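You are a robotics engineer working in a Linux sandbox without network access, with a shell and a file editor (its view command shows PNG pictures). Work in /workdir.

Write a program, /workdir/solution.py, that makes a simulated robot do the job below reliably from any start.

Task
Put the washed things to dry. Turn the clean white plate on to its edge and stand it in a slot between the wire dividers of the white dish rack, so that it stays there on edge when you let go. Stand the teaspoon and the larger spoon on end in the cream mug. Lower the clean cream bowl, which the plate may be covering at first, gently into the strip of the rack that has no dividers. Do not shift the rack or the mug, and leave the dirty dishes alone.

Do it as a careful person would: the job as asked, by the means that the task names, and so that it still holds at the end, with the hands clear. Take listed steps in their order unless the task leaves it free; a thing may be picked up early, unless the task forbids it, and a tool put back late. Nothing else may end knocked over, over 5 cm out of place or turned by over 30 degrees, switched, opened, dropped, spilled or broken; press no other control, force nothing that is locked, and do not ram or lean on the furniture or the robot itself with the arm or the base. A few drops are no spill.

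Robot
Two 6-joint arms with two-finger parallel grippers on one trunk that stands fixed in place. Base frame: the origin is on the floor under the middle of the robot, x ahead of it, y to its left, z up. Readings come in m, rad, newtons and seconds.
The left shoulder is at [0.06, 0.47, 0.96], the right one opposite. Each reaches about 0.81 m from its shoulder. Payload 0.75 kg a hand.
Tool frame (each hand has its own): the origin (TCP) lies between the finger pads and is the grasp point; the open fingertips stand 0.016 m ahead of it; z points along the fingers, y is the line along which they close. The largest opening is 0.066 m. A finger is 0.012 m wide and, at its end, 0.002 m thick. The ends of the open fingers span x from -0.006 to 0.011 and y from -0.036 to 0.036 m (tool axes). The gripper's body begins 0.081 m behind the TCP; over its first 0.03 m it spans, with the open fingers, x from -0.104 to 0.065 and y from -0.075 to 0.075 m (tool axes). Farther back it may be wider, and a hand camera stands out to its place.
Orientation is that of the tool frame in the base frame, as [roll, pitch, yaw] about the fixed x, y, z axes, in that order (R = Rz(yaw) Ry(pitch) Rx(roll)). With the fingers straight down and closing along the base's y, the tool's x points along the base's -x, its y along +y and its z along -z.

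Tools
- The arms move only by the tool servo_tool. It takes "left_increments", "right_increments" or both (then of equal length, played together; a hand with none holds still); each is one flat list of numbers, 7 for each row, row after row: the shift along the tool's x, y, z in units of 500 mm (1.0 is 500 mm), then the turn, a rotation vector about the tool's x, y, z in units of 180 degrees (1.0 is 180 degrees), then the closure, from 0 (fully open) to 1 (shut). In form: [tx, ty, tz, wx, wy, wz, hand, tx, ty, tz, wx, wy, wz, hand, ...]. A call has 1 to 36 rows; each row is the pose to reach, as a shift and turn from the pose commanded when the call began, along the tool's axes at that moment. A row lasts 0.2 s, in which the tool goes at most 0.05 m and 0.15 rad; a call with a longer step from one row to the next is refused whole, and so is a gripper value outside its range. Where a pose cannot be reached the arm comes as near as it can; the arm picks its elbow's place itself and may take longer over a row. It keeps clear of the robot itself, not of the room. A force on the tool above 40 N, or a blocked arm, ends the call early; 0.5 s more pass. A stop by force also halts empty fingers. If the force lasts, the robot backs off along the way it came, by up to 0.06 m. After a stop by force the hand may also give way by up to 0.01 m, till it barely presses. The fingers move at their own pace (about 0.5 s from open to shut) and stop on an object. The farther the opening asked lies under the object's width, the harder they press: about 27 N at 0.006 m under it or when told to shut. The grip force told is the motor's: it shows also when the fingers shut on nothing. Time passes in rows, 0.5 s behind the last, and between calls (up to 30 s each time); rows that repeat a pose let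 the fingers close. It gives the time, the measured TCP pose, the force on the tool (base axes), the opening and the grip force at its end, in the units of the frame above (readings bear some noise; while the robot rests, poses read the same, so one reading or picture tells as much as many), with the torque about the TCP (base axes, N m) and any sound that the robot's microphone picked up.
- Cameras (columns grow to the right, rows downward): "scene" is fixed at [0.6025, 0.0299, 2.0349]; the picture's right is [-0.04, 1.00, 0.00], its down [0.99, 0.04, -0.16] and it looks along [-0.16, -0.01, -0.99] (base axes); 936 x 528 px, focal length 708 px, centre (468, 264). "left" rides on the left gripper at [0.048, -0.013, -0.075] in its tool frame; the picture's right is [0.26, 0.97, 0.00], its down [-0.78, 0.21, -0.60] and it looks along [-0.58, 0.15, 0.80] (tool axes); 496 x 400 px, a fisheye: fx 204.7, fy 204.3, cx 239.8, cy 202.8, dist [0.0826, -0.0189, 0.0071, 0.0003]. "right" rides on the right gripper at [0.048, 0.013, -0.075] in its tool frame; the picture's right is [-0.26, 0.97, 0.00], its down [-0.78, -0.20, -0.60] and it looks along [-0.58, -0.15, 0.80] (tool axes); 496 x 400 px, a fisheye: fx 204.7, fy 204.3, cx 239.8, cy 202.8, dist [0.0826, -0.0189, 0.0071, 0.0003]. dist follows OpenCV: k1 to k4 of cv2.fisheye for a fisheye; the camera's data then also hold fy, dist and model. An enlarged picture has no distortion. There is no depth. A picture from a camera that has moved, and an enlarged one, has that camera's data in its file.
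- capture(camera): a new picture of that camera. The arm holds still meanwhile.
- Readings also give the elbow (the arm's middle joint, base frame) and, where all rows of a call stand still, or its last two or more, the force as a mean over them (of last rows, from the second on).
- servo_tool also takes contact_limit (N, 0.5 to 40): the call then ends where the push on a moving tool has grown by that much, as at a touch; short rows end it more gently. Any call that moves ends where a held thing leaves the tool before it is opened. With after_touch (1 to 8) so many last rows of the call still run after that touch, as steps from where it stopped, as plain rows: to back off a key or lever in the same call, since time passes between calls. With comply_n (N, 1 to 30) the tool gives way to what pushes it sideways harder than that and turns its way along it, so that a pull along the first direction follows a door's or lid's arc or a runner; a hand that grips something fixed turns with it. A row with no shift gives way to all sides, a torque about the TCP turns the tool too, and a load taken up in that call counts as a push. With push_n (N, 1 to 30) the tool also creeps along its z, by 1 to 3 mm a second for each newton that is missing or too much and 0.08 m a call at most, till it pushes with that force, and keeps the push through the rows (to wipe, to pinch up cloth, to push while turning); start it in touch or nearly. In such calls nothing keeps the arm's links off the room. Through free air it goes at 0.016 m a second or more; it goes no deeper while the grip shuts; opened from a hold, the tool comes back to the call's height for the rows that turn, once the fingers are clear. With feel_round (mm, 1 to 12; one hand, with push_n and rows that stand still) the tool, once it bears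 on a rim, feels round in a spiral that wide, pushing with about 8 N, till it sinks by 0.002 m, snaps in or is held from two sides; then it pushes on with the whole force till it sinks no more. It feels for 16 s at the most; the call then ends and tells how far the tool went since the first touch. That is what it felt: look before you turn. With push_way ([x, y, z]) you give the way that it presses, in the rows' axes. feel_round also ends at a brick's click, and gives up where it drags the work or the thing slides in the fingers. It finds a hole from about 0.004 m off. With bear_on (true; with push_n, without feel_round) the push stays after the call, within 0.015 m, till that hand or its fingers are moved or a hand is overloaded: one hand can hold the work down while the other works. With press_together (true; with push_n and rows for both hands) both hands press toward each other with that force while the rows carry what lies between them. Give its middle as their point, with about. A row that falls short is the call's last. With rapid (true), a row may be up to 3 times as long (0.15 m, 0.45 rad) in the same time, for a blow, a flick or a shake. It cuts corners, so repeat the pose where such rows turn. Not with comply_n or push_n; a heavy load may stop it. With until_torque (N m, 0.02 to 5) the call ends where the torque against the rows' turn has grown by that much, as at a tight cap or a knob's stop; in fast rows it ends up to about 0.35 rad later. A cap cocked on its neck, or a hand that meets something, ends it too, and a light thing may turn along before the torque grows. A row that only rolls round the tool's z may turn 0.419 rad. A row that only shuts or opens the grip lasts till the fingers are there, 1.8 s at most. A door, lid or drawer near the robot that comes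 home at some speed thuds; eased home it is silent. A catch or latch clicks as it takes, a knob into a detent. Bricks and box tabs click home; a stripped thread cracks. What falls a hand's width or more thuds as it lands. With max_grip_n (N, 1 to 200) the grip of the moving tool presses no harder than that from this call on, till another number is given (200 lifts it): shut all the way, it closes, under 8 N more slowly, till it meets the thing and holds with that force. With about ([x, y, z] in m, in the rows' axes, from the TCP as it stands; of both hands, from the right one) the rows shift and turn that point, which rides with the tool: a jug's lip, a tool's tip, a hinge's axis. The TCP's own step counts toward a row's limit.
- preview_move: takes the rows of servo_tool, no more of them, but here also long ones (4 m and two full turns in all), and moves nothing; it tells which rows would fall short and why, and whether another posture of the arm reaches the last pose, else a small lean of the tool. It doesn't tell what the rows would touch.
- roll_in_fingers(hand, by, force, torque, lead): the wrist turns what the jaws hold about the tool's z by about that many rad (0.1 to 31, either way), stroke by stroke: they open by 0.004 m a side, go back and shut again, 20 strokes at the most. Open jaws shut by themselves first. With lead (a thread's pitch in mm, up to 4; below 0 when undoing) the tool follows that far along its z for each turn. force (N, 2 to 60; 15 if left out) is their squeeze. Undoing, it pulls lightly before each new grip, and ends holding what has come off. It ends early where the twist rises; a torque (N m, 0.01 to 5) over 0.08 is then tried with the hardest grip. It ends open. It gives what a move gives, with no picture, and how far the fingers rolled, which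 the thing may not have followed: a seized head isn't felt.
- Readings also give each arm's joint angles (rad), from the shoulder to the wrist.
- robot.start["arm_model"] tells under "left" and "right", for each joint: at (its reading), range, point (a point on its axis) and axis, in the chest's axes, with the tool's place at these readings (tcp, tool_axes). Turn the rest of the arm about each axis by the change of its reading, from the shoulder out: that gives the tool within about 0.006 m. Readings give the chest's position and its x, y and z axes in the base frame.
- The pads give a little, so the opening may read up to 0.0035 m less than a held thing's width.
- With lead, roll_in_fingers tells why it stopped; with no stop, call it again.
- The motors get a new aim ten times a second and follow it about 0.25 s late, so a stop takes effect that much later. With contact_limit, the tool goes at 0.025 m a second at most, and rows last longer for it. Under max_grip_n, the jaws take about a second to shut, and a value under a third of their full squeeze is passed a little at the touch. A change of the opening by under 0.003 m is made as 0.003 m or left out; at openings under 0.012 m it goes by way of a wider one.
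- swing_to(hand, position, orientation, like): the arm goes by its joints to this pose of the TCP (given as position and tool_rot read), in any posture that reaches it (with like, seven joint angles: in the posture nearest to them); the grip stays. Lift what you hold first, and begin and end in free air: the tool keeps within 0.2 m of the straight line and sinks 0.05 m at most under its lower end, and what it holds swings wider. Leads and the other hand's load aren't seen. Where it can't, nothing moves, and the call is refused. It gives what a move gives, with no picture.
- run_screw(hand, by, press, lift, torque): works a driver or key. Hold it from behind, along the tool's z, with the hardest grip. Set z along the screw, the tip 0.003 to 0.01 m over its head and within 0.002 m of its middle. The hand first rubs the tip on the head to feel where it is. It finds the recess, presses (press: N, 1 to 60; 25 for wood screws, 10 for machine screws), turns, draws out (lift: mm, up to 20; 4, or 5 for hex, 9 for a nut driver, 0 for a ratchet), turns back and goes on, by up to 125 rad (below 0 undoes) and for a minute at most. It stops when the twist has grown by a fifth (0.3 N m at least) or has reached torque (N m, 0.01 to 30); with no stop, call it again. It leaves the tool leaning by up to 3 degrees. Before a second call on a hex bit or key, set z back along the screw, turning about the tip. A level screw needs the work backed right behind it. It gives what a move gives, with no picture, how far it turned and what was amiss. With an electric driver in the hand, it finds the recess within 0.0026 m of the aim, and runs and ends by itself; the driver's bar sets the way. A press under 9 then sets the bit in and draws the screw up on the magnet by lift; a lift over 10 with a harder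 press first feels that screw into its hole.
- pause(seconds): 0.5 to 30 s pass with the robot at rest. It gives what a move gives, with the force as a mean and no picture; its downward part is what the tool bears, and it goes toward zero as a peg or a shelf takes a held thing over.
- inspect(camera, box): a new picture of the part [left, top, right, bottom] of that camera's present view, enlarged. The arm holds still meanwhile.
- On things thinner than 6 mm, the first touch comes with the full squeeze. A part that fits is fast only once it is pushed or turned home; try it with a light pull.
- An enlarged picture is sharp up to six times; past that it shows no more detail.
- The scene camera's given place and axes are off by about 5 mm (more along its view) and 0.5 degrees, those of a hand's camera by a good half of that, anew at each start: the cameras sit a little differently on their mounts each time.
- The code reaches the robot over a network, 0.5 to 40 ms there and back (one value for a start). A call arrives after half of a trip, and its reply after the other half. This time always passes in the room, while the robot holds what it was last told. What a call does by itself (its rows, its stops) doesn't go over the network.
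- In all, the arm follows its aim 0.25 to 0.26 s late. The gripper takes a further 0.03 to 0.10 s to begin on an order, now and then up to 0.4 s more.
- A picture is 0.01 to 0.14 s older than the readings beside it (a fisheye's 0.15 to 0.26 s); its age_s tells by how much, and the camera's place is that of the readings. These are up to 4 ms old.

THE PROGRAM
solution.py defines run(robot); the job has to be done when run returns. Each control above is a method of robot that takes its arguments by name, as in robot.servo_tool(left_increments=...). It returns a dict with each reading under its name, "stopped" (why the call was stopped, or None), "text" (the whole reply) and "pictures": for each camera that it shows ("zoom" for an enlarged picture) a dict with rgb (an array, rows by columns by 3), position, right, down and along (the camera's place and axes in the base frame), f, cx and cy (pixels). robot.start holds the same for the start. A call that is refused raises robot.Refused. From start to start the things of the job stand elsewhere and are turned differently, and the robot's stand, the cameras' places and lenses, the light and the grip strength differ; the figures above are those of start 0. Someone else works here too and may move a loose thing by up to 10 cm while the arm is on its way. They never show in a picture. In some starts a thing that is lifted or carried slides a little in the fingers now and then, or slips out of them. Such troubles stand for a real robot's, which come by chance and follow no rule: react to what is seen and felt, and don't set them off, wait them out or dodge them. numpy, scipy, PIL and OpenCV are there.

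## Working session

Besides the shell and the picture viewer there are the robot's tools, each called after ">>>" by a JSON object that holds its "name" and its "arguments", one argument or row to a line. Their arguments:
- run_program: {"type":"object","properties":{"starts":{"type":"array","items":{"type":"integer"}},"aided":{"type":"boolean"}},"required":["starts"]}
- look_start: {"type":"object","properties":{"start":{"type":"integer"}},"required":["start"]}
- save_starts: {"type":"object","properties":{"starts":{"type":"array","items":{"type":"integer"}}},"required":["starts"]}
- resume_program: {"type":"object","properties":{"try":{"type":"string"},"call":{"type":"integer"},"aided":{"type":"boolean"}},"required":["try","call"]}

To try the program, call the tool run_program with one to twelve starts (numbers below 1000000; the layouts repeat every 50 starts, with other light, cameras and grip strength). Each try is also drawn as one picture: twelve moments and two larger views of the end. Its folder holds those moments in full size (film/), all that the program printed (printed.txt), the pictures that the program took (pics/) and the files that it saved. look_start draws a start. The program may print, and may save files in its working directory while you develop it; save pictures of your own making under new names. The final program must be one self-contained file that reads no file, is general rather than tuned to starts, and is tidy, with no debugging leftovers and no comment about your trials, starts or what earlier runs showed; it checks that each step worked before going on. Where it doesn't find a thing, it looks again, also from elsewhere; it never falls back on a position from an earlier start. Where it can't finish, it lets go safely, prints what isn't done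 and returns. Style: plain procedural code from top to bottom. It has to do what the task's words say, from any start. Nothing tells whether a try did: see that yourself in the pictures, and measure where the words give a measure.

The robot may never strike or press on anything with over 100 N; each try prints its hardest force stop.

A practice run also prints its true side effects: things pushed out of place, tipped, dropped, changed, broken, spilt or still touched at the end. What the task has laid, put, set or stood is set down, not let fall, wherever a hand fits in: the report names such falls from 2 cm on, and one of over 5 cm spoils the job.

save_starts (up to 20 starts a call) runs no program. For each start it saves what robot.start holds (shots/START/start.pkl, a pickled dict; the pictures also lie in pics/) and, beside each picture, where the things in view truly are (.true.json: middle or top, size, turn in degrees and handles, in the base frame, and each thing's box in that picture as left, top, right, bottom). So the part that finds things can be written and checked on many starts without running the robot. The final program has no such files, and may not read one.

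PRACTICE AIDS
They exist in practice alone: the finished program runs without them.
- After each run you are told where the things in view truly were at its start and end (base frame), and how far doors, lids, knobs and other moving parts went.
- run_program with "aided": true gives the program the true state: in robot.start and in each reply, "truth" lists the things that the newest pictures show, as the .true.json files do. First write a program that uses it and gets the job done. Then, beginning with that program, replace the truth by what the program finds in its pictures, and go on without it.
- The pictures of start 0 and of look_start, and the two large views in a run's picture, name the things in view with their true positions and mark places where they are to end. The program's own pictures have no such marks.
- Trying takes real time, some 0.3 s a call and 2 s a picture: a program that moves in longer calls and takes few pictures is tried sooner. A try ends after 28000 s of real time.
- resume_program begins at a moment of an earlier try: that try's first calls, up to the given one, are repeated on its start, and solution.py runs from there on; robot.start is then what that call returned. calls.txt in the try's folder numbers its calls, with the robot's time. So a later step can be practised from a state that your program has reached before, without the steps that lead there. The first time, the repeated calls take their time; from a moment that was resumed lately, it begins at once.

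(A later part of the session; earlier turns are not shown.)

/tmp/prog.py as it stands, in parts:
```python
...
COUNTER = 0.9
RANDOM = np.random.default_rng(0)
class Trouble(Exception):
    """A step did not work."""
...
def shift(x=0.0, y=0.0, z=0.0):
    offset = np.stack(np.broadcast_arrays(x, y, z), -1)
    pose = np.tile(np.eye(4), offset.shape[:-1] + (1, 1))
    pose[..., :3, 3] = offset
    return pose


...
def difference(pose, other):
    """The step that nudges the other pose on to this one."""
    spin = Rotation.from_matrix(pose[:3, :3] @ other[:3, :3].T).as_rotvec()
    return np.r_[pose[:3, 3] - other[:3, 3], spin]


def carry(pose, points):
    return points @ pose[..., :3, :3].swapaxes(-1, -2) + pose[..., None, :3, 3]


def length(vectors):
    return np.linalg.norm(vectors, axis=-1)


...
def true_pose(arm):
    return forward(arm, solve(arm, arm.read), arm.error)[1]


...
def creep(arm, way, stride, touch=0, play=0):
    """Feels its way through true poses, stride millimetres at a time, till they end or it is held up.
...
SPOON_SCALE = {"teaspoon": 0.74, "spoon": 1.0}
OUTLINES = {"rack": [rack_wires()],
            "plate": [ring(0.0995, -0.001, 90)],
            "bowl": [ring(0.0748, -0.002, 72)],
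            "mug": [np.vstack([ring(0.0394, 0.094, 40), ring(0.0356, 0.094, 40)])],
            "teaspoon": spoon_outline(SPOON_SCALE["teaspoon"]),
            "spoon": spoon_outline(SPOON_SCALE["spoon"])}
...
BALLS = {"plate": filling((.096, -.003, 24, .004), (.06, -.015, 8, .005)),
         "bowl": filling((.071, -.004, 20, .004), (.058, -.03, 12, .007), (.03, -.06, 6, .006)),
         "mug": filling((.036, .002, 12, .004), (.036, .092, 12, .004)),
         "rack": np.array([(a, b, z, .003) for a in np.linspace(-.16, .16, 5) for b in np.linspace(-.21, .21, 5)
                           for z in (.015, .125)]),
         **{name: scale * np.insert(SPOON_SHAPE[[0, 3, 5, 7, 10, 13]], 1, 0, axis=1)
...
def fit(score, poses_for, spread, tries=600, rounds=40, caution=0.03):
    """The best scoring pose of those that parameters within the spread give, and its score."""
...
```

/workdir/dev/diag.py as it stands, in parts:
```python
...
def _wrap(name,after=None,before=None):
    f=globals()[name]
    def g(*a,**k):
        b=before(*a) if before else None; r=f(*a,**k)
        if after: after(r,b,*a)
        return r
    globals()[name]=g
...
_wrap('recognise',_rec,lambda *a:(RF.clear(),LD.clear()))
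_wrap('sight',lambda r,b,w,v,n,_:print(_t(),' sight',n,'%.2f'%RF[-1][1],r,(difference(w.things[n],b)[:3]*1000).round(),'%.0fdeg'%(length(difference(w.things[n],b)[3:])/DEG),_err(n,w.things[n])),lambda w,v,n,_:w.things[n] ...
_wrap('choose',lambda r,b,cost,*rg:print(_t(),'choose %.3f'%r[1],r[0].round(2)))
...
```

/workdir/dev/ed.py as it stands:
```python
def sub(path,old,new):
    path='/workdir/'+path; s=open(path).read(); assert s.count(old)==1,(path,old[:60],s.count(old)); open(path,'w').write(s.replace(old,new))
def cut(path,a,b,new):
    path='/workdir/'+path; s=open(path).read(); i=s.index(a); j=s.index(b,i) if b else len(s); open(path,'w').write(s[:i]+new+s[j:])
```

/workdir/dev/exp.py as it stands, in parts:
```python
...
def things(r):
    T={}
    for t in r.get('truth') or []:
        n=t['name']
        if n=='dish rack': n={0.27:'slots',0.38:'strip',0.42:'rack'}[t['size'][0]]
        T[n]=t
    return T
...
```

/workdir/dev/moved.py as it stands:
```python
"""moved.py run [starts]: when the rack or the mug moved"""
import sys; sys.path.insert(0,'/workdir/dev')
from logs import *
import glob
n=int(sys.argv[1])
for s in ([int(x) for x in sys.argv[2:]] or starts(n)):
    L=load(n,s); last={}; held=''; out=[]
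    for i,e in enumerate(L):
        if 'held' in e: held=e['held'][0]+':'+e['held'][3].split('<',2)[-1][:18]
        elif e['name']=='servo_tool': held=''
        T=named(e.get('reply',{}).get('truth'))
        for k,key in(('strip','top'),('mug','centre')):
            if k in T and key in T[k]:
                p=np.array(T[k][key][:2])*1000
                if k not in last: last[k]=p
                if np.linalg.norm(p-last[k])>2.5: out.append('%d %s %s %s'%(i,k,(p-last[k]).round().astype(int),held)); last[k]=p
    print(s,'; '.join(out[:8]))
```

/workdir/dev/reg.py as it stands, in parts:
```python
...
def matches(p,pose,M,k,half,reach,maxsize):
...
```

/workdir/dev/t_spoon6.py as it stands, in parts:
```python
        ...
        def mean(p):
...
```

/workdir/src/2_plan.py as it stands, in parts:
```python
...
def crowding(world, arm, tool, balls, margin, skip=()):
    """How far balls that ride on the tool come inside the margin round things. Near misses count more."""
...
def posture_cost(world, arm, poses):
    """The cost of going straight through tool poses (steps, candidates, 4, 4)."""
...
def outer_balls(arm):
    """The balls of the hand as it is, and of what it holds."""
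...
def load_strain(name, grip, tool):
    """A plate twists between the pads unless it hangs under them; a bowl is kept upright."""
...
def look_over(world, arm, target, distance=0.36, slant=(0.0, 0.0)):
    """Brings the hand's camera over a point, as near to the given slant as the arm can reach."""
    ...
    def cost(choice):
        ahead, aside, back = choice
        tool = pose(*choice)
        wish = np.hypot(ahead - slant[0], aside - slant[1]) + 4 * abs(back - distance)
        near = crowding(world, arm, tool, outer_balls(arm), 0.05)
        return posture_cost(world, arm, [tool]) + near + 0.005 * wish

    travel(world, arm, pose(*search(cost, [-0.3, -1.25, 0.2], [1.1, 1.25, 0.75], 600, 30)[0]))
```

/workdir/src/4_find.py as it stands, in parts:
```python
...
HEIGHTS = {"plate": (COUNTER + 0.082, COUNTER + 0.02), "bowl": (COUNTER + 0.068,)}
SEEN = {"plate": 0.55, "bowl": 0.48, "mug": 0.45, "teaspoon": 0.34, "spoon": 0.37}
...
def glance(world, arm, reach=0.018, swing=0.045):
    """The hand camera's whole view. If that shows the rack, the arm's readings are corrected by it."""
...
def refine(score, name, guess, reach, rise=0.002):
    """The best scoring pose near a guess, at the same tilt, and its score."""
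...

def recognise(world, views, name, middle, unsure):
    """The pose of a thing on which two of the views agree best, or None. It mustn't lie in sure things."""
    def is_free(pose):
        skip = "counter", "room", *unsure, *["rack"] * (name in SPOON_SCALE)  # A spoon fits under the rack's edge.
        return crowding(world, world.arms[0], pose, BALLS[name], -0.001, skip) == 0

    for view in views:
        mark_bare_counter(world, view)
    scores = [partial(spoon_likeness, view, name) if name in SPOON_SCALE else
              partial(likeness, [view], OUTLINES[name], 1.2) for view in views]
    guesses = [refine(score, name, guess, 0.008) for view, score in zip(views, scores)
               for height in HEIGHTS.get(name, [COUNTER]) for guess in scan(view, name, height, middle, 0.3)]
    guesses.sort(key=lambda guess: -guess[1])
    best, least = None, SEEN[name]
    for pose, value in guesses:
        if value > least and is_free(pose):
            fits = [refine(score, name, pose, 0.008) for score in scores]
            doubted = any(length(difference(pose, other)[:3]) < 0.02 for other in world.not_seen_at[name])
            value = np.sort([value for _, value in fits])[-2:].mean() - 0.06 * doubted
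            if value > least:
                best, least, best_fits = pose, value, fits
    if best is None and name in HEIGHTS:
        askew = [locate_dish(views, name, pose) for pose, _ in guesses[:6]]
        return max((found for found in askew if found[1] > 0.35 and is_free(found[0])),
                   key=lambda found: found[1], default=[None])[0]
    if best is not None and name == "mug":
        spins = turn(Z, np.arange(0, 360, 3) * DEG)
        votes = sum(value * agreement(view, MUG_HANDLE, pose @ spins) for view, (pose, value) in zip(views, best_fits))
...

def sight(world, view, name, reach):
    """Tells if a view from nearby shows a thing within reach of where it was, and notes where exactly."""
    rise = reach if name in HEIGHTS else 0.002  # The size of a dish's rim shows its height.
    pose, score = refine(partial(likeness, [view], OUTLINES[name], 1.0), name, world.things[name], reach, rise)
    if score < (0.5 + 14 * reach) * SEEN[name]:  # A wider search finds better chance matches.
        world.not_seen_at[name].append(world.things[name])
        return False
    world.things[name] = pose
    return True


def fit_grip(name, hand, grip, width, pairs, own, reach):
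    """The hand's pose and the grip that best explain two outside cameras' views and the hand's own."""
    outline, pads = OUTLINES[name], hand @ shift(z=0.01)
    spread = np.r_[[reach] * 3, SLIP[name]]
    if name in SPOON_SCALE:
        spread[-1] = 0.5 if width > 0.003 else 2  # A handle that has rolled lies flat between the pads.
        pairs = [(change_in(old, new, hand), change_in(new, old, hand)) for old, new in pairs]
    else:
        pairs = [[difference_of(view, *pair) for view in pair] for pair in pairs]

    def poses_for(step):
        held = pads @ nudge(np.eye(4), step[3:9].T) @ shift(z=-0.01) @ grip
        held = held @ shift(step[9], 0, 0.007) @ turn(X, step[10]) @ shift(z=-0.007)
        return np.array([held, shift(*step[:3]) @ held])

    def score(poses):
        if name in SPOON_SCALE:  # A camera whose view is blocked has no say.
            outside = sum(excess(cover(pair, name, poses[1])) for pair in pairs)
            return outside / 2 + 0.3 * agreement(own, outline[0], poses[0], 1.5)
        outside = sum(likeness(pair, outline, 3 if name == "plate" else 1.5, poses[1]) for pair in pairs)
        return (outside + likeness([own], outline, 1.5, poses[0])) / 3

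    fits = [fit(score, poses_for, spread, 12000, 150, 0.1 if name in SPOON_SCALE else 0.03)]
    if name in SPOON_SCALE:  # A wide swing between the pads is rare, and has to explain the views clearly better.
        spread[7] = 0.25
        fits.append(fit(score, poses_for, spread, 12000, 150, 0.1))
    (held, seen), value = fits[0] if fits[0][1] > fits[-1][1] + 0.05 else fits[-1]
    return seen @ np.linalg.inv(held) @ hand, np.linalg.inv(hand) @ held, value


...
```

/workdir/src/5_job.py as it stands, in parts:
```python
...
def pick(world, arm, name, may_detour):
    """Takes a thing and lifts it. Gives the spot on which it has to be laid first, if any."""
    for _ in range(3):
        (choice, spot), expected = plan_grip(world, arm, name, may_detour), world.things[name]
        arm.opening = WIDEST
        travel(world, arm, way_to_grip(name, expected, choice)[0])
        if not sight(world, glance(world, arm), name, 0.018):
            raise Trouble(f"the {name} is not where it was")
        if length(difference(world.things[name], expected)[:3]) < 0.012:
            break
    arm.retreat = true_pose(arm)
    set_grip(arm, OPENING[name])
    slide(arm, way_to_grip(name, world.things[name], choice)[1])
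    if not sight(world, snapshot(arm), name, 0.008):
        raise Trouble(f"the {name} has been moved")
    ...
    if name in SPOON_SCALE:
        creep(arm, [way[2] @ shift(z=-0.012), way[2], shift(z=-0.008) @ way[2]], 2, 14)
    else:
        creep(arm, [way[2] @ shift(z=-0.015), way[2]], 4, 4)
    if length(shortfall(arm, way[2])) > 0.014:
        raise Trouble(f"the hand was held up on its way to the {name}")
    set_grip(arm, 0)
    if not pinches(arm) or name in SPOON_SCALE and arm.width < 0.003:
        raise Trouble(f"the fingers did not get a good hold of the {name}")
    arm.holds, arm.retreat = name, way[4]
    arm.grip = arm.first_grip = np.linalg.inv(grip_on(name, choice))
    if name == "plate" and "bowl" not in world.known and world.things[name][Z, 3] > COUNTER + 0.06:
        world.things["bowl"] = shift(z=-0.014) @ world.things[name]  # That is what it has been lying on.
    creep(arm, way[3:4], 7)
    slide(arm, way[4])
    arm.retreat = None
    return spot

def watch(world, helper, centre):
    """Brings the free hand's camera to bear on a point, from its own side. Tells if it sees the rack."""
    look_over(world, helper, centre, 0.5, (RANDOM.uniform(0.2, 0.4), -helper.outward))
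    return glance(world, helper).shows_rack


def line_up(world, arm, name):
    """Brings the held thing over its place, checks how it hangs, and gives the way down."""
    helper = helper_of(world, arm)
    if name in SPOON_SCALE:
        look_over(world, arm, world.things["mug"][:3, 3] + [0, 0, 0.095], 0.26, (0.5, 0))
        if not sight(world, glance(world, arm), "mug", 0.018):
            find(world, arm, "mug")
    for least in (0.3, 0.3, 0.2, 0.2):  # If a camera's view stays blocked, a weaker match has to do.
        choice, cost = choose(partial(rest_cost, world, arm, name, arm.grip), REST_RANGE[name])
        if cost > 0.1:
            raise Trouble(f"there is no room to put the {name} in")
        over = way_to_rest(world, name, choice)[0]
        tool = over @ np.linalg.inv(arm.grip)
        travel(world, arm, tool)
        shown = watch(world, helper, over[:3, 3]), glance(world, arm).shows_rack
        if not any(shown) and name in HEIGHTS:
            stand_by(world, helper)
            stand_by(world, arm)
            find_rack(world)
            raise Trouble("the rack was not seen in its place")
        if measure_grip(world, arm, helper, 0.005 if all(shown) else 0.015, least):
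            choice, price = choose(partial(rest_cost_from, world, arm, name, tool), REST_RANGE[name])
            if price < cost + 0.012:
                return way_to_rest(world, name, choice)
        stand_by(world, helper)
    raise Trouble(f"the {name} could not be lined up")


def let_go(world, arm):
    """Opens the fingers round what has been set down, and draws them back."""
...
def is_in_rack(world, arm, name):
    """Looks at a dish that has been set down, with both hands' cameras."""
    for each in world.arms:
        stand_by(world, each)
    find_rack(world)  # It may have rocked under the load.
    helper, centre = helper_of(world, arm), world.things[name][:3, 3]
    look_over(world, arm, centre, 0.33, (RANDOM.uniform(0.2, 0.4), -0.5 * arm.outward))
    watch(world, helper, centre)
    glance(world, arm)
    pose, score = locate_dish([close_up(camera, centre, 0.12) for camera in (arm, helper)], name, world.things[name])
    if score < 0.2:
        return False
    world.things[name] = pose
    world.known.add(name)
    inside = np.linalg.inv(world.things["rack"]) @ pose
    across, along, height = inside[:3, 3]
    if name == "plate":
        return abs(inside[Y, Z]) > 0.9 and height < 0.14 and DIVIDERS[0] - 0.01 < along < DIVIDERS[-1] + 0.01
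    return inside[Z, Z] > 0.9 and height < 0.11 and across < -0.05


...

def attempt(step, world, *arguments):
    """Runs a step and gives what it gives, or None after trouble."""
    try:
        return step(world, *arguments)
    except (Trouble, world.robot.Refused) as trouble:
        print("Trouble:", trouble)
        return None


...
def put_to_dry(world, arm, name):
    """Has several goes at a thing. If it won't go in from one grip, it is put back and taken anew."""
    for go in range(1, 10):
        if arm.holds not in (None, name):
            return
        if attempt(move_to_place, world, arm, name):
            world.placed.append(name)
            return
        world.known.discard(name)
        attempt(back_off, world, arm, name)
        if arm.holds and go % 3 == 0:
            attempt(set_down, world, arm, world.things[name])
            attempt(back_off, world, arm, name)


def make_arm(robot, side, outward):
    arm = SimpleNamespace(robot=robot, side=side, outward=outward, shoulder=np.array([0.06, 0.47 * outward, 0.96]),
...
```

View /workdir/view/a.png

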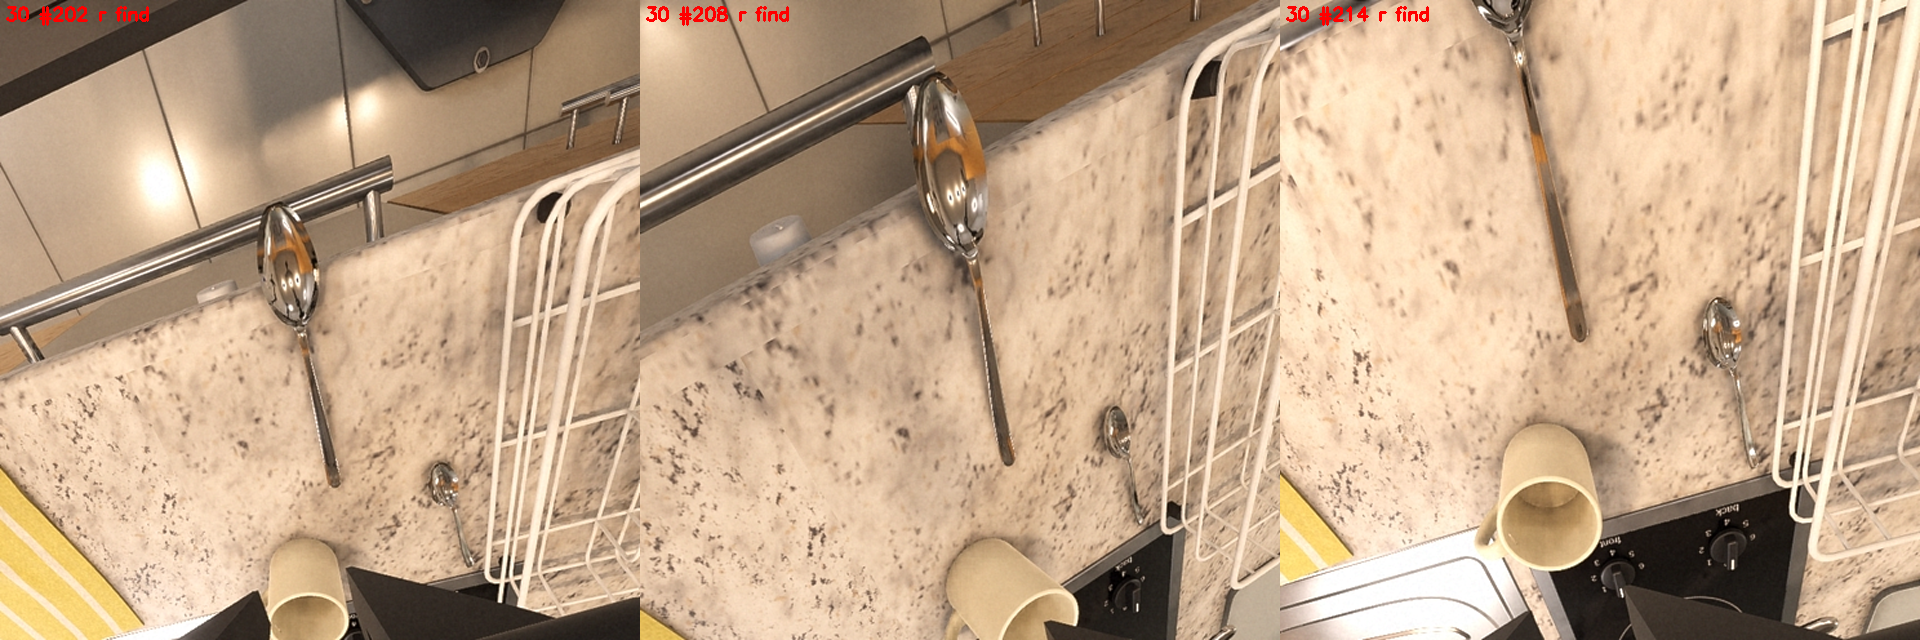

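```bash
cd /workdir && python3 - <<'E'
import sys; sys.path.insert(0,'dev')
from ed import *
sub('src/4_find.py','''            doubted = any(length(difference(pose, other)[:3]) < 0.02 for other in world.not_seen_at[name])
            value = np.sort([value for _, value in fits])[-2:].mean() - 0.06 * doubted
''','''            value = np.sort([value for _, value in fits])[-2:].mean() - doubt(world, name, pose)
''')
sub('src/4_find.py','''def recognise(world''','''def doubt(world, name, pose):
    """A thing is less likely to lie far from where it last was, or where it has been sought in vain."""
    def way_from(other):
        return length(pose[:2, 3] - other[:2, 3])

    missed = any(way_from(other) < 0.02 for other in world.not_seen_at[name])
    return 0.06 * missed + 0.06 * (way_from(world.things.get(name, pose)) > 0.15)


def recognise(world''')
cut('src/4_find.py','def sight(','def fit_grip','''def sight(world, view, name, *reaches):
    """Tells if a view from nearby shows a thing within reach of where it was, and notes where exactly."""
    for reach in reaches:
        rise = reach if name in HEIGHTS else 0.002  # The size of a dish's rim shows its height.
        pose, score = refine(partial(likeness, [view], OUTLINES[name], 1.0), name, world.things[name], reach, rise)
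        if score > (0.5 + 14 * reach) * SEEN[name]:  # A wider search finds better chance matches.
            world.things[name] = pose
            return True
    world.not_seen_at[name].append(world.things[name])
    return False


''')
cut('src/4_find.py','    fits = [fit(score, poses_for, spread, 12000, 150','    return seen @','''    caution = 0.1 if name in SPOON_SCALE else 0.03
    wide = fit(score, poses_for, spread, 12000, 150, caution)
    spread[7] = 0.25  # A wider swing between the pads is rare, and has to explain the views clearly better.
    narrow = fit(score, poses_for, spread, 12000, 150, caution)
    (held, seen), value = wide if wide[1] > narrow[1] + 0.05 else narrow
''')
sub('src/2_plan.py','''        near = crowding(world, arm, tool, outer_balls(arm), 0.05)
        return posture_cost(world, arm, [tool]) + near + 0.005 * wish
''','''        near = crowding(world, arm, tool, outer_balls(arm), 0.05)
        return posture_cost(world, arm, [tool]) + near + load_strain(arm.holds, arm.grip, tool) + 0.005 * wish
''')
sub('src/5_job.py','''    for _ in range(3):
        (choice, spot), expected''','''    reaches = (0.035, 0.018) if name in HEIGHTS else (0.018,)
    for _ in range(3):
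        (choice, spot), expected''')
sub('src/5_job.py','glance(world, arm), name, 0.018):','glance(world, arm), name, *reaches):')
sub('src/5_job.py','''        raise Trouble(f"the fingers did not get''','''        world.not_seen_at[name].append(world.things[name])
        raise Trouble(f"the fingers did not get''')
cut('src/5_job.py','def watch(','def line_up','''def watch(world, arm, name, centre, distance, aside):
    """Brings a hand's camera to bear on a thing, from its own side. Tells if it sees the rack."""
    edge_on = abs(world.things["rack"][X, Y]) if name == "plate" else 0
    look_over(world, arm, centre, distance, (RANDOM.uniform(0.2, 0.4) + 0.45 * edge_on, -aside * arm.outward))
    return glance(world, arm).shows_rack


''')
sub('src/5_job.py','watch(world, helper, over[:3, 3]),','watch(world, helper, name, over[:3, 3], 0.5, 1),')
sub('src/5_job.py','''    look_over(world, arm, centre, 0.33, (RANDOM.uniform(0.2, 0.4), -0.5 * arm.outward))
    watch(world, helper, centre)
    glance(world, arm)
''','''    watch(world, arm, name, centre, 0.33, 0.5)
    watch(world, helper, name, centre, 0.5, 1)
''')
sub('src/5_job.py','''def attempt(step''','''def give_up(world, arm):
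    """Lowers what can be neither placed nor put back till it bears on something, and lets go."""
    height = carry(true_pose(arm) @ arm.grip, BALLS[arm.holds][:, :3])[:, Z].min() - COUNTER
    creep(arm, [shift(z=-height) @ true_pose(arm)], 4)
    let_go(world, arm)


def attempt(step''')
sub('src/5_job.py','''            attempt(set_down, world, arm, world.things[name])
            attempt(back_off, world, arm, name)
''','''            attempt(set_down, world, arm, world.things[name])
            attempt(back_off, world, arm, name)
    if arm.holds:
        attempt(give_up, world, arm)
''')
sub('dev/diag.py',"_wrap('sight',lambda r,b,w,v,n,_:","_wrap('sight',lambda r,b,w,v,n,*_:")
sub('dev/diag.py',"lambda w,v,n,_:w.things[n])","lambda w,v,n,*_:w.things[n])")
E
python3 dev/build.py diag; python3 dev/moved.py 32 | cut -c1-170 | head -30; cat dev/wind.py | head -30
```

```text
59 626 strip [ 0 -3] bowl:creep<put<move_to_; 633 strip [-1 -3] bowl:creep<put<move_to_
61 
65 
72 616 strip [-2 -2] bowl:creep<put<move_to_
75 
80 
"""wind.py run start i j side: commanded minus read pose (rack axes), force, rack place"""
import sys; sys.path.insert(0,'/workdir/dev')
from t_hand import *
r,s,i,j=map(int,sys.argv[1:5]); side=sys.argv[5]; L=load(r,s)
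def rd(R):
    T=shift(*R[side+'_position']); T[:3,:3]=Rotation.from_euler('xyz',R[side+'_tool_rot']).as_matrix(); return T
aim=rd(L[0]['reply']); p0=None
for k,e in enumerate(L[:j]):
    if e['name']!='servo_tool' or side+'_increments' not in e['kw']: continue
    row=np.array(e['kw'][side+'_increments'][-7:]); D=shift(*row[:3]*.5); D[:3,:3]=Rotation.from_rotvec(row[3:6]*np.pi).as_matrix(); aim=aim@D; R=e['reply']; T=rd(R)
    if R['stopped'] or 'out of reach' in R['text']: aim=T
    if k>=i:
        d=difference(aim,T); st=named(R.get('truth')).get('strip'); p=np.array(st['top']) if st else None
        if p0 is None: p0=p; T0=T
        print(k,'moved',((T[:3,3]-T0[:3,3])*1e3).round(1),'lead',(d[:3]*1e3).round().astype(int),(d[3:]/DEG).round(1),'F',np.round(R[side+'_wrist_force']).astype(int),'rack',p is not None and ((p-p0)[:2]*1e3).round().astype(int))
```

```bash
cd /workdir && python3 dev/wind.py 32 59 610 640 left | cut -c1-130; python3 dev/insert.py 32 bowl 2>&1 | grep -A14 "^59\|start 59" | cut -c1-150 | head -30; grep -v glance runs/032_start59/out.txt | tail -8 | cut -c1-140
```

```text
610 moved [0. 0. 0.] lead [-1  1 15] [-2.4 -0.9  0.3] F [  9 -12   5] rack [0 0]
611 moved [ 0.4  0.4 -8.1] lead [-2  1 19] [-2.7 -0.9  0.1] F [ 10 -14   3] rack [0 0]
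612 moved [  0.5  -1.2 -12.6] lead [-2  2 20] [-2.6 -0.8  0.2] F [ 10 -15   2] rack [0 0]
613 moved [ -0.7  -0.1 -19.3] lead [-2  2 23] [-2.6 -0.8  0.3] F [ 12 -15   3] rack [0 0]
614 moved [ -1.   -0.2 -22.7] lead [-1  1 22] [-2.6 -1.   0.4] F [ 11 -15   3] rack [0 0]
615 moved [ -1.3  -0.6 -25.1] lead [-1  2 21] [-2.4 -1.1  0.6] F [ 11 -14   2] rack [0 0]
616 moved [ -0.1   0.3 -25.6] lead [-1  1 17] [-2.5 -0.9  0.5] F [ 10 -12   3] rack [0 0]
617 moved [ -0.7   0.6 -29.2] lead [-1  0 17] [-2.4 -0.9  0.3] F [  9 -11   2] rack [0 0]
618 moved [ -0.3   0.4 -30.6] lead [-1 -1 15] [-2.  -0.7  0.1] F [ 8 -9  2] rack [0 0]
619 moved [ -0.8   0.  -31.1] lead [-2 -1 12] [-1.7 -0.2 -0.1] F [ 5 -7  3] rack [0 0]
620 moved [ -2.3  -0.6 -31.8] lead [-1 -1  9] [-1.3  0.1  0. ] F [-2  3 -4] rack [0 0]
621 moved [ -3.9  -0.4 -33.9] lead [ 1 -1  7] [-1.3  0.1  0.5] F [-8 10 -6] rack [0 0]
622 moved [ -3.1   0.5 -38.1] lead [ 1 -2  7] [-1.4  0.2  0.4] F [-9 11 -6] rack [0 0]
623 moved [ -5.6  -0.2 -42.8] lead [ 1 -2  8] [-1.6  0.   0.4] F [-12  15  -8] rack [0 0]
624 moved [ -6.8  -0.1 -44.8] lead [ 1 -2  7] [-1.3 -0.1  0.3] F [-9 12 -6] rack [0 0]
625 moved [ -7.    1.3 -50. ] lead [ 0 -4  9] [-1.6 -0.2 -0. ] F [-13  18  -8] rack [ 0 -1]
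626 moved [ -7.1   0.5 -53.1] lead [-1 -4  8] [-1.5  0.3 -0.1] F [-12  18  -8] rack [ 0 -2]
627 moved [ -7.4   0.2 -57. ] lead [-2 -5  8] [-1.2  0.2 -0.3] F [-13  17  -9] rack [ 0 -2]
628 moved [ -7.5   0.2 -60.4] lead [-3 -5  7] [-1.2 -0.1 -0.7] F [-12  16  -9] rack [ 0 -2]
629 moved [ -7.6  -0.1 -63. ] lead [-3 -5  6] [-1.3  0.4 -0.7] F [-9 12 -4] rack [-1 -3]
630 moved [ -7.3  -1.3 -63.9] lead [-3 -4  3] [-1.1  0.3 -0.5] F [-2  3  1] rack [-1 -3]
631 moved [ -7.1  -1.4 -65.7] lead [-4 -3  1] [-1.   0.2 -0.5] F [ 4 -2  6] rack [-1 -4]
632 moved [ -6.8  -2.  -70.5] lead [-4 -3  2] [-1.1  0.1 -0.3] F [ 2 -2  5] rack [-1 -4]
633 moved [ -7.   -1.8 -74.1] lead [-3 -3  2] [-1.   0.1 -0.4] F [ 4 -1  6] rack [-1 -5]
634 moved [ -6.5  -2.1 -78.5] lead [-4 -3  2] [-1.1  0.1 -0.3] F [ 2 -2  5] rack [-1 -5]
635 moved [ -6.   -3.4 -79. ] lead [-4 -2 -1] [-0.8  0.5 -0.2] F [ 6 -6 10] rack [-1 -5]
636 moved [ -5.6  -4.  -79.6] lead [-5 -1 -3] [-0.5  0.8 -0.2] F [ 9 -8 14] rack [-1 -5]
637 moved [ -5.5  -3.8 -79.6] lead [0 0 0] [-0.1 -0.   0.1] F [-11  14  -2] rack [-1 -5]
638 moved [ -5.4  -3.2 -81. ] lead [ 0 -1  1] [-0.4 -0.1  0.1] F [-10  11  -2] rack [-1 -5]
639 moved [ -5.7  -2.4 -78.7] lead [ 0 -2  7] [-0.9 -0.5  0.1] F [-11  14  -6] rack [-1 -5]
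59 577 true [ 10 125 278] 12 31.0 bel [  4 121 274] 14 72 F [-10   8 -14]
59 578 true [-60 -17 168] 12 -3.0 bel [-66 -19 164] 12 -83 F [-8 10 -6]
59 587 true [-96 -21 168] 12 -3.0 bel [-97 -20 163] 11 -73 F [ 16 -22   4]
59 594 true [-93 -20 169] 12 -3.0 bel [-93 -19 169] 12 -65 F [ 12 -20   5]
59 595 true [-89 -21 172] 12 -3.0 bel [-89 -21 171] 12 -71 F [ 12 -20   7]
59 596 true [-87 -21 173] 12 -3.0 bel [-86 -21 172] 12 -73 F [  9 -12   3]
59 597 true [-83 -23 172] 12 -3.0 bel [-83 -23 172] 12 -78 F [ 11 -16   5]
59 598 true [-78 -21 172] 12 -3.0 bel [-77 -21 172] 12 -80 F [ 10 -16   5]
59 599 true [-76 -21 173] 12 -3.0 bel [-75 -21 173] 12 -82 F [ 2 -4 -2]
59 600 true [-74 -22 175] 12 -3.0 bel [-73 -22 174] 12 -86 F [-3  3 -6]
59 601 true [-70 -23 178] 12 -2.0 bel [-70 -23 177] 12 -89 F [-2  2 -2]
59 602 true [-67 -24 179] 13 -2.0 bel [-66 -24 179] 13 88 F [ 4 -6  5]
59 603 true [-67 -23 168] 12 -2.0 bel [-66 -23 167] 12 89 F [-3  3 -4]
59 604 true [-67 -23 167] 12 -2.0 bel [-67 -23 166] 12 89 F [ 4 -6  6]
59 605 true [-67 -22 161] 12 -2.0 bel [-66 -22 161] 12 -89 F [ 5 -6  5]
59 606 true [-68 -23 156] 12 -2.0 bel [-67 -23 156] 12 -90 F [ 6 -7  4]
59 607 true [-68 -24 153] 12 -2.0 bel [-67 -24 153] 12 90 F [ 6 -7  4]
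59 608 true [-68 -24 148] 12 -2.0 bel [-68 -24 148] 12 -89 F [ 6 -8  5]
59 609 true [-68 -23 141] 12 -2.0 bel [-67 -23 140] 12 -89 F [  8 -11   5]
59 610 true [-68 -23 136] 12 -2.0 bel [-67 -23 135] 12 -88 F [  9 -12   5]
59 611 true [-67 -22 128] 12 -2.0 bel [-67 -22 127] 12 -88 F [ 10 -14   3]
59 612 true [-67 -24 124] 12 -2.0 bel [-67 -24 123] 12 89 F [ 10 -15   2]
59 613 true [-69 -23 117] 12 -2.0 bel [-68 -23 116] 12 -90 F [ 12 -15   3]
59 614 true [-69 -23 114] 12 -2.0 bel [-68 -23 113] 12 90 F [ 11 -15   3]
59 615 true [-69 -23 112] 12 -2.0 bel [-69 -23 111] 12 89 F [ 11 -14   2]
59 616 true [-68 -22 111] 12 -2.0 bel [-67 -22 110] 12 -90 F [ 10 -12   3]
59 617 true [-68 -22 107] 12 -2.0 bel [-68 -22 107] 12 90 F [  9 -11   2]
59 618 true [-67 -22 106] 12 -2.0 bel [-67 -22 106] 12 89 F [ 8 -9  2]
59 619 true [-68 -23 106] 12 -2.0 bel [-68 -23 105] 12 89 F [ 5 -7  3]
59 620 true [-70 -23 105] 12 -2.0 bel [-70 -23 105] 12 88 F [-2  3 -4]
577 choose 0.006 [ 2.56 -1.62  0.    0.    0.  ]
594  grip bowl 0.56 [ 1.  2. -6.] [2. 0. 0.] hand [ 3. -1.  1.] err [1 0 0]
594 choose 0.009 [ 3.37 -1.61  0.    0.    0.  ]
638  short put [-3.  4.  1.] w 0.0099
654 rack 0.77 [ 0.501 -0.01   0.9  ] [0. 0.]
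665 IN PLACE bowl 0.61 err [ 1  2 -2] true [0.422, -0.029, 0.958] 0
All four things are put to dry.
cpu 135 calls 669
```

>>> {"name": "run_program", "arguments": {
  "starts": [61,80,161,89,77,68],
  "aided": true
}}

```text
start 61: the program ran to its end; ended at 941 s after 627 calls; force stops 0; side effects: none; picture: runs/033_start61/film.png
truly, at the start (base frame, m): side plate middle [0.46, 0.33, 0.972], turned -90.0 degrees; dish rack top [0.376, 0.097, 0.913], turned 0.0 degrees; teaspoon middle [0.309, -0.33, 0.907], turned -14.0 degrees; spoon middle [0.309, -0.395, 0.909], turned -180.0 degrees; dish rack top [0.416, -0.034, 0.915], turned 0.0 degrees; spray bottle trigger middle [0.364, 0.611, 1.125], turned to -0.0 degrees (shut 0.0, open 20.0); spray bottle middle [0.4, 0.605, 1.035], turned -10.0 degrees; mug middle [0.508, -0.36, 0.947], turned -81.0 degrees; kitchen scale tare button middle [0.299, 0.715, 0.919], slid to -0.0 (shut 0.0, open 0.002); kitchen scale middle [0.385, 0.77, 0.909], turned -90.0 degrees; front ring knob middle [0.613, -0.409, 0.913], turned to 0.0 degrees (shut 0.0, open 270.0); kettle switch middle [0.596, 0.668, 0.938], turned to 0.0 degrees (shut 0.0, open 14.0); dish cloth middle [0.39, -0.797, 0.904], its own corners [[0.253, -0.68, 0.903], [0.267, -0.931, 0.904], [0.526, -0.917, 0.905], [0.509, -0.661, 0.903]], 100% lying open; back ring knob middle [0.613, -0.289, 0.913], turned to 0.0 degrees (shut 0.0, open 270.0)
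truly, at the end (base frame, m): side plate middle [0.501, 0.089, 1.015], turned 92.0 degrees; dish rack top [0.373, 0.1, 0.913], turned 0.0 degrees; teaspoon middle [0.497, -0.306, 0.976], turned -37.0 degrees; drying mug top [0.504, -0.336, 0.907], turned -78.0 degrees; spoon middle [0.531, -0.336, 0.982], turned 180.0 degrees; cereal bowl middle [0.376, -0.025, 0.947], turned -148.0 degrees; dish rack top [0.413, -0.032, 0.915], turned 0.0 degrees; spray bottle middle [0.4, 0.605, 1.035], turned -10.0 degrees; mug middle [0.508, -0.354, 0.947], turned -78.0 degrees; kettle switch middle [0.596, 0.668, 0.938], turned to 0.0 degrees (shut 0.0, open 14.0); front ring knob middle [0.613, -0.409, 0.913], turned to 0.0 degrees (shut 0.0, open 270.0); back ring knob middle [0.613, -0.289, 0.913], turned to 0.0 degrees (shut 0.0, open 270.0); kitchen scale middle [0.385, 0.77, 0.909], turned -90.0 degrees
truly, parts that move: spray bottle trigger turns from 0 (shut) to 20 (open) degrees: -0 at the start, -0 to -0 on the way, -0 at the end; kitchen scale tare button slides from 0 (shut) to 2 (open) mm: -0 at the start, -0 to -0 on the way, -0 at the end; front ring knob turns from 0 (shut) to 270 (open) degrees: 0 at the start, 0 to 0 on the way, 0 at the end; kettle switch turns from 0 (shut) to 14 (open) degrees: 0 at the start, 0 to 0 on the way, 0 at the end; back ring knob turns from 0 (shut) to 270 (open) degrees: 0 at the start, 0 to 0 on the way, 0 at the end; dishwasher program dial turns from 0 (shut) to 240 (open) degrees: 0 at the start, 0 to 0 on the way, 0 at the end; kettle lid turns from 0 (shut) to 82 (open) degrees: -0 at the start, -0 to -0 on the way, -0 at the end; top drawer slides from 0 (shut) to 475 (open) mm: 0 at the start, 0 to 0 on the way, 0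 at the end

start 80: the program ran to its end; ended at 707 s after 555 calls; force stops 0; side effects: none; picture: runs/033_start80/film.png
truly, at the start (base frame, m): side plate middle [0.51, 0.33, 0.972], turned -90.0 degrees; dish rack top [0.498, -0.01, 0.924], turned -90.0 degrees; teaspoon middle [0.463, -0.325, 0.907], turned -162.0 degrees; drying mug top [0.533, -0.448, 0.907], turned -74.0 degrees; spoon middle [0.359, -0.395, 0.909], turned -180.0 degrees; dish rack top [0.367, -0.05, 0.924], turned -90.0 degrees; spray bottle middle [0.45, 0.605, 1.035], turned -10.0 degrees; mug middle [0.538, -0.465, 0.947], turned -74.0 degrees; kitchen scale tare button middle [0.349, 0.715, 0.919], slid to -0.0 (shut 0.0, open 0.002); dishwasher program dial middle [0.313, -0.463, 0.782], turned to 0.0 degrees (shut 0.0, open 240.0); kitchen scale middle [0.435, 0.77, 0.909], turned -90.0 degrees; dish cloth middle [0.44, -0.797, 0.904], its own corners [[0.303, -0.68, 0.903], [0.317, -0.931, 0.904], [0.576, -0.917, 0.905], [0.559, -0.661, 0.903]], 100% lying open; front ring knob middle [0.663, -0.409, 0.913], turned to 0.0 degrees (shut 0.0, open 270.0)
truly, at the end (base frame, m): side plate middle [0.501, 0.096, 1.02], turned -8.0 degrees; dish rack top [0.498, -0.012, 0.924], turned -90.0 degrees; teaspoon middle [0.541, -0.426, 0.972], turned -125.0 degrees; drying mug top [0.533, -0.448, 0.907], turned -74.0 degrees; spoon middle [0.556, -0.434, 0.983], turned -144.0 degrees; cereal bowl middle [0.372, -0.082, 0.958], turned -167.0 degrees; dish rack top [0.367, -0.051, 0.924], turned -90.0 degrees; spray bottle trigger middle [0.414, 0.611, 1.125], turned to -0.0 degrees (shut 0.0, open 20.0); mug middle [0.538, -0.465, 0.947], turned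 -74.0 degrees; spray bottle middle [0.45, 0.605, 1.035], turned -10.0 degrees; front ring knob middle [0.663, -0.409, 0.913], turned to 0.0 degrees (shut 0.0, open 270.0)
truly, parts that move: kitchen scale tare button slides from 0 (shut) to 2 (open) mm: -0 at the start, -0 to -0 on the way, -0 at the end; dishwasher program dial turns from 0 (shut) to 240 (open) degrees: 0 at the start, 0 to 0 on the way, 0 at the end; front ring knob turns from 0 (shut) to 270 (open) degrees: 0 at the start, 0 to 0 on the way, 0 at the end; spray bottle trigger turns from 0 (shut) to 20 (open) degrees: -0 at the start, -0 to -0 on the way, -0 at the end; back ring knob turns from 0 (shut) to 270 (open) degrees: 0 at the start, 0 to 0 on the way, 0 at the end; top drawer slides from 0 (shut) to 475 (open) mm: 0 at the start, 0 to 0 on the way, 0 at the end; second drawer slides from 0 (shut) to 475 (open) mm: 0 at the start, 0 to 0 on the way, 0 at the end; kettle switch turns from 0 (shut) to 14 (open) degrees: 0 at the start, 0 to 0 on the way, 0 at the end

start 161: the program ran to its end; ended at 713 s after 500 calls; force stops 0; side effects: none; picture: runs/033_start161/film.png
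truly, at the start (base frame, m): side plate middle [0.46, 0.33, 0.972], turned -90.0 degrees; dish rack top [0.376, 0.097, 0.913], turned 0.0 degrees; teaspoon middle [0.309, -0.33, 0.907], turned -14.0 degrees; spoon middle [0.309, -0.395, 0.909], turned -180.0 degrees; dish rack top [0.416, -0.034, 0.915], turned 0.0 degrees; spray bottle middle [0.4, 0.605, 1.035], turned -10.0 degrees; mug middle [0.508, -0.36, 0.947], turned -81.0 degrees; kitchen scale tare button middle [0.299, 0.715, 0.919], slid to -0.0 (shut 0.0, open 0.002); kitchen scale middle [0.385, 0.77, 0.909], turned -90.0 degrees; front ring knob middle [0.613, -0.409, 0.913], turned to 0.0 degrees (shut 0.0, open 270.0); kettle switch middle [0.596, 0.668, 0.938], turned to 0.0 degrees (shut 0.0, open 14.0); dish cloth middle [0.39, -0.797, 0.904], its own corners [[0.253, -0.68, 0.903], [0.267, -0.931, 0.904], [0.526, -0.917, 0.905], [0.509, -0.661, 0.903]], 100% lying open; back ring knob middle [0.613, -0.289, 0.913], turned to 0.0 degrees (shut 0.0, open 270.0)
truly, at the end (base frame, m): side plate middle [0.472, 0.1, 1.014], turned 92.0 degrees; dish rack top [0.374, 0.098, 0.913], turned 0.0 degrees; teaspoon middle [0.517, -0.32, 0.973], turned -100.0 degrees; drying mug top [0.505, -0.342, 0.907], turned -81.0 degrees; spoon middle [0.532, -0.339, 0.983], turned -168.0 degrees; cereal bowl middle [0.379, -0.027, 0.947], turned -132.0 degrees; dish rack top [0.414, -0.033, 0.915], turned 0.0 degrees; spray bottle middle [0.4, 0.605, 1.035], turned -10.0 degrees; mug middle [0.508, -0.36, 0.947], turned -81.0 degrees; front ring knob middle [0.613, -0.409, 0.913], turned to 0.0 degrees (shut 0.0, open 270.0); back ring knob middle [0.613, -0.289, 0.913], turned to 0.0 degrees (shut 0.0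, open 270.0); kettle lid middle [0.705, 0.683, 1.115], turned to -0.0 degrees (shut 0.0, open 82.0); kettle switch middle [0.596, 0.668, 0.938], turned to 0.0 degrees (shut 0.0, open 14.0); kitchen scale middle [0.385, 0.77, 0.909], turned -90.0 degrees
truly, parts that move: kitchen scale tare button slides from 0 (shut) to 2 (open) mm: -0 at the start, -0 to -0 on the way, -0 at the end; front ring knob turns from 0 (shut) to 270 (open) degrees: 0 at the start, 0 to 0 on the way, 0 at the end; kettle switch turns from 0 (shut) to 14 (open) degrees: 0 at the start, 0 to 0 on the way, 0 at the end; back ring knob turns from 0 (shut) to 270 (open) degrees: 0 at the start, 0 to 0 on the way, 0 at the end; spray bottle trigger turns from 0 (shut) to 20 (open) degrees: -0 at the start, -0 to -0 on the way, -0 at the end; kettle lid turns from 0 (shut) to 82 (open) degrees: -0 at the start, -0 to -0 on the way, -0 at the end; top drawer slides from 0 (shut) to 475 (open) mm: 0 at the start, 0 to 0 on the way, 0 at the end; second drawer slides from 0 (shut) to 475 (open) mm: 0 at the start, 0 to 0 on the way, 0 at the end

start 89: the program ran to its end; ended at 728 s after 571 calls; force stops 0; side effects: none; picture: runs/033_start89/film.png
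truly, at the start (base frame, m): side plate middle [0.51, 0.38, 0.972], turned -90.0 degrees; dish rack top [0.498, 0.04, 0.924], turned -90.0 degrees; teaspoon middle [0.473, -0.283, 0.907], turned -176.0 degrees; drying mug top [0.549, -0.401, 0.907], turned 170.0 degrees; spoon middle [0.359, -0.345, 0.909], turned -180.0 degrees; dish rack top [0.367, 0.0, 0.924], turned -90.0 degrees; spray bottle trigger middle [0.414, 0.661, 1.125], turned to -0.0 degrees (shut 0.0, open 20.0); spray bottle middle [0.45, 0.655, 1.035], turned -10.0 degrees; mug middle [0.531, -0.398, 0.947], turned 170.0 degrees; dishwasher program dial middle [0.313, -0.413, 0.782], turned to 0.0 degrees (shut 0.0, open 240.0); kitchen scale tare button middle [0.349, 0.765, 0.919], slid to -0.0 (shut 0.0, open 0.002); dish cloth middle [0.44, -0.747, 0.904], its own corners [[0.303, -0.63, 0.903], [0.317, -0.881, 0.904], [0.576, -0.867, 0.905], [0.559, -0.611, 0.903]], 100% lying open; kitchen scale middle [0.435, 0.82, 0.909], turned -90.0 degrees
truly, at the end (base frame, m): side plate middle [0.504, 0.112, 1.02], turned -8.0 degrees; dish rack top [0.498, 0.035, 0.924], turned -90.0 degrees; teaspoon middle [0.563, -0.376, 0.974], turned -91.0 degrees; drying mug top [0.549, -0.401, 0.907], turned 170.0 degrees; spoon middle [0.576, -0.404, 0.982], turned 177.0 degrees; cereal bowl middle [0.373, -0.059, 0.958], turned 179.0 degrees; dish rack top [0.367, -0.004, 0.924], turned -90.0 degrees; mug middle [0.531, -0.398, 0.947], turned 170.0 degrees; spray bottle middle [0.45, 0.655, 1.035], turned -10.0 degrees; front ring knob middle [0.663, -0.359, 0.913], turned to 0.0 degrees (shut 0.0, open 270.0); dishwasher program dial middle [0.313, -0.413, 0.782], turned to 0.0 degrees (shut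 0.0, open 240.0)
truly, parts that move: spray bottle trigger turns from 0 (shut) to 20 (open) degrees: -0 at the start, -0 to -0 on the way, -0 at the end; dishwasher program dial turns from 0 (shut) to 240 (open) degrees: 0 at the start, 0 to 0 on the way, 0 at the end; kitchen scale tare button slides from 0 (shut) to 2 (open) mm: -0 at the start, -0 to -0 on the way, -0 at the end; back ring knob turns from 0 (shut) to 270 (open) degrees: 0 at the start, 0 to 0 on the way, 0 at the end; front ring knob turns from 0 (shut) to 270 (open) degrees: 0 at the start, 0 to 0 on the way, 0 at the end; top drawer slides from 0 (shut) to 475 (open) mm: 0 at the start, 0 to 0 on the way, 0 at the end; second drawer slides from 0 (shut) to 475 (open) mm: 0 at the start, 0 to 0 on the way, 0 at the end; kettle switch turns from 0 (shut) to 14 (open) degrees: 0 at the start, 0 to 0 on the way, 0 at the end

start 77: the program ran to its end; ended at 697 s after 529 calls; force stops 0; side effects: none; picture: runs/033_start77/film.png
truly, at the start (base frame, m): side plate middle [0.46, 0.38, 0.972], turned -90.0 degrees; dish rack top [0.333, -0.06, 0.924], turned 96.0 degrees; teaspoon middle [0.35, -0.417, 0.907], turned 13.0 degrees; spoon middle [0.309, -0.345, 0.909], turned -180.0 degrees; cereal bowl middle [0.46, 0.38, 0.934], turned -90.0 degrees; dish rack top [0.46, -0.006, 0.924], turned 96.0 degrees; spray bottle middle [0.4, 0.655, 1.035], turned -10.0 degrees; mug middle [0.5, -0.407, 0.947], turned 92.0 degrees; kitchen scale tare button middle [0.299, 0.765, 0.919], slid to -0.0 (shut 0.0, open 0.002); dishwasher program dial middle [0.263, -0.413, 0.782], turned to 0.0 degrees (shut 0.0, open 240.0); dish cloth middle [0.39, -0.747, 0.904], its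 own corners [[0.253, -0.63, 0.903], [0.267, -0.881, 0.904], [0.526, -0.867, 0.905], [0.509, -0.611, 0.903]], 100% lying open; front ring knob middle [0.613, -0.359, 0.913], turned to 0.0 degrees (shut 0.0, open 270.0); kitchen scale middle [0.385, 0.82, 0.909], turned -90.0 degrees; kettle switch middle [0.596, 0.718, 0.938], turned to 0.0 degrees (shut 0.0, open 14.0)
truly, at the end (base frame, m): side plate middle [0.318, -0.051, 1.021], turned 14.0 degrees; dish rack top [0.332, -0.059, 0.923], turned 96.0 degrees; teaspoon middle [0.513, -0.403, 0.973], turned -91.0 degrees; drying mug top [0.501, -0.425, 0.907], turned 93.0 degrees; spoon middle [0.528, -0.428, 0.983], turned 180.0 degrees; cereal bowl middle [0.436, 0.123, 0.957], turned -135.0 degrees; dish rack top [0.458, -0.005, 0.93], turned 96.0 degrees; mug middle [0.5, -0.407, 0.947], turned 93.0 degrees; spray bottle middle [0.4, 0.655, 1.035], turned -10.0 degrees; front ring knob middle [0.613, -0.359, 0.913], turned to 0.0 degrees (shut 0.0, open 270.0); dishwasher program dial middle [0.263, -0.413, 0.782], turned to 0.0 degrees (shut 0.0, open 240.0); cooker hood low fan button middle [0.604, -0.428, 1.562], slid to -0.0 (shut 0.0, open 0.002)
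truly, parts that move: kitchen scale tare button slides from 0 (shut) to 2 (open) mm: -0 at the start, -0 to -0 on the way, -0 at the end; dishwasher program dial turns from 0 (shut) to 240 (open) degrees: 0 at the start, 0 to 0 on the way, 0 at the end; front ring knob turns from 0 (shut) to 270 (open) degrees: 0 at the start, 0 to 0 on the way, 0 at the end; kettle switch turns from 0 (shut) to 14 (open) degrees: 0 at the start, 0 to 0 on the way, 0 at the end; dishwasher power button slides from 0 (shut) to 2 (open) mm: -0 at the start, -0 to -0 on the way, -0 at the end; spray bottle trigger turns from 0 (shut) to 20 (open) degrees: -0 at the start, -0 to -0 on the way, -0 at the end; back ring knob turns from 0 (shut) to 270 (open) degrees: 0 at the start, 0 to 0 on the way, 0 at the end; cooker hood low fan button slides from 0 (shut) to 2 (open) mm: -0 at the start, -0 to -0 on the way, -0 at the end

start 68: the program ran to its end; ended at 1101 s after 729 calls; force stops 0; side effects: none; picture: runs/033_start68/film.png
truly, at the start (base frame, m): side plate middle [0.46, 0.33, 0.972], turned -90.0 degrees; dish rack top [0.433, -0.019, 0.924], turned -86.0 degrees; teaspoon middle [0.37, -0.37, 0.907], turned -180.0 degrees; spoon middle [0.309, -0.395, 0.909], turned -180.0 degrees; cereal bowl middle [0.46, 0.33, 0.934], turned -90.0 degrees; dish rack top [0.305, -0.068, 0.924], turned -86.0 degrees; spray bottle trigger middle [0.364, 0.611, 1.125], turned to -0.0 degrees (shut 0.0, open 20.0); spray bottle middle [0.4, 0.605, 1.035], turned -10.0 degrees; mug middle [0.493, -0.469, 0.947], turned 172.0 degrees; kitchen scale tare button middle [0.299, 0.715, 0.919], slid to -0.0 (shut 0.0, open 0.002); kitchen scale middle [0.385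, 0.77, 0.909], turned -90.0 degrees; front ring knob middle [0.613, -0.409, 0.913], turned to 0.0 degrees (shut 0.0, open 270.0); kettle switch middle [0.596, 0.668, 0.938], turned to 0.0 degrees (shut 0.0, open 14.0); dish cloth middle [0.39, -0.797, 0.904], its own corners [[0.253, -0.68, 0.903], [0.267, -0.931, 0.904], [0.526, -0.917, 0.905], [0.509, -0.661, 0.903]], 100% lying open; back ring knob middle [0.613, -0.289, 0.913], turned to 0.0 degrees (shut 0.0, open 270.0)
truly, at the end (base frame, m): side plate middle [0.402, 0.092, 1.014], turned -8.0 degrees; dish rack top [0.431, -0.018, 0.925], turned -86.0 degrees; teaspoon middle [0.513, -0.45, 0.97], turned -101.0 degrees; drying mug top [0.511, -0.471, 0.907], turned 172.0 degrees; spoon middle [0.31, -0.378, 0.909], turned 164.0 degrees; cereal bowl middle [0.31, -0.115, 0.956], turned 132.0 degrees; dish rack top [0.303, -0.067, 0.919], turned -86.0 degrees; spray bottle trigger middle [0.364, 0.611, 1.125], turned to -0.0 degrees (shut 0.0, open 20.0); mug middle [0.493, -0.469, 0.947], turned 172.0 degrees; spray bottle middle [0.4, 0.605, 1.035], turned -10.0 degrees; dishwasher program dial middle [0.263, -0.463, 0.782], turned to 0.0 degrees (shut 0.0, open 240.0); front ring knob middle [0.613, -0.409, 0.913], turned to 0.0 degrees (shut 0.0, open 270.0)
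truly, parts that move: spray bottle trigger turns from 0 (shut) to 20 (open) degrees: -0 at the start, -0 to -0 on the way, -0 at the end; kitchen scale tare button slides from 0 (shut) to 2 (open) mm: -0 at the start, -0 to -0 on the way, -0 at the end; front ring knob turns from 0 (shut) to 270 (open) degrees: 0 at the start, 0 to 0 on the way, 0 at the end; kettle switch turns from 0 (shut) to 14 (open) degrees: 0 at the start, 0 to 0 on the way, 0 at the end; back ring knob turns from 0 (shut) to 270 (open) degrees: 0 at the start, 0 to 0 on the way, 0 at the end; dishwasher program dial turns from 0 (shut) to 240 (open) degrees: 0 at the start, 0 to 0 on the way, 0 at the end; cooker hood light button slides from 0 (shut) to 2 (open) mm: -0 at the start, -0 to -0 on the way, -0 at the end; cooker hood low fan button slides from 0 (shut) to 2 (open) mm: -0 at the start, -0 to -0 on the way, -0 at the end
```

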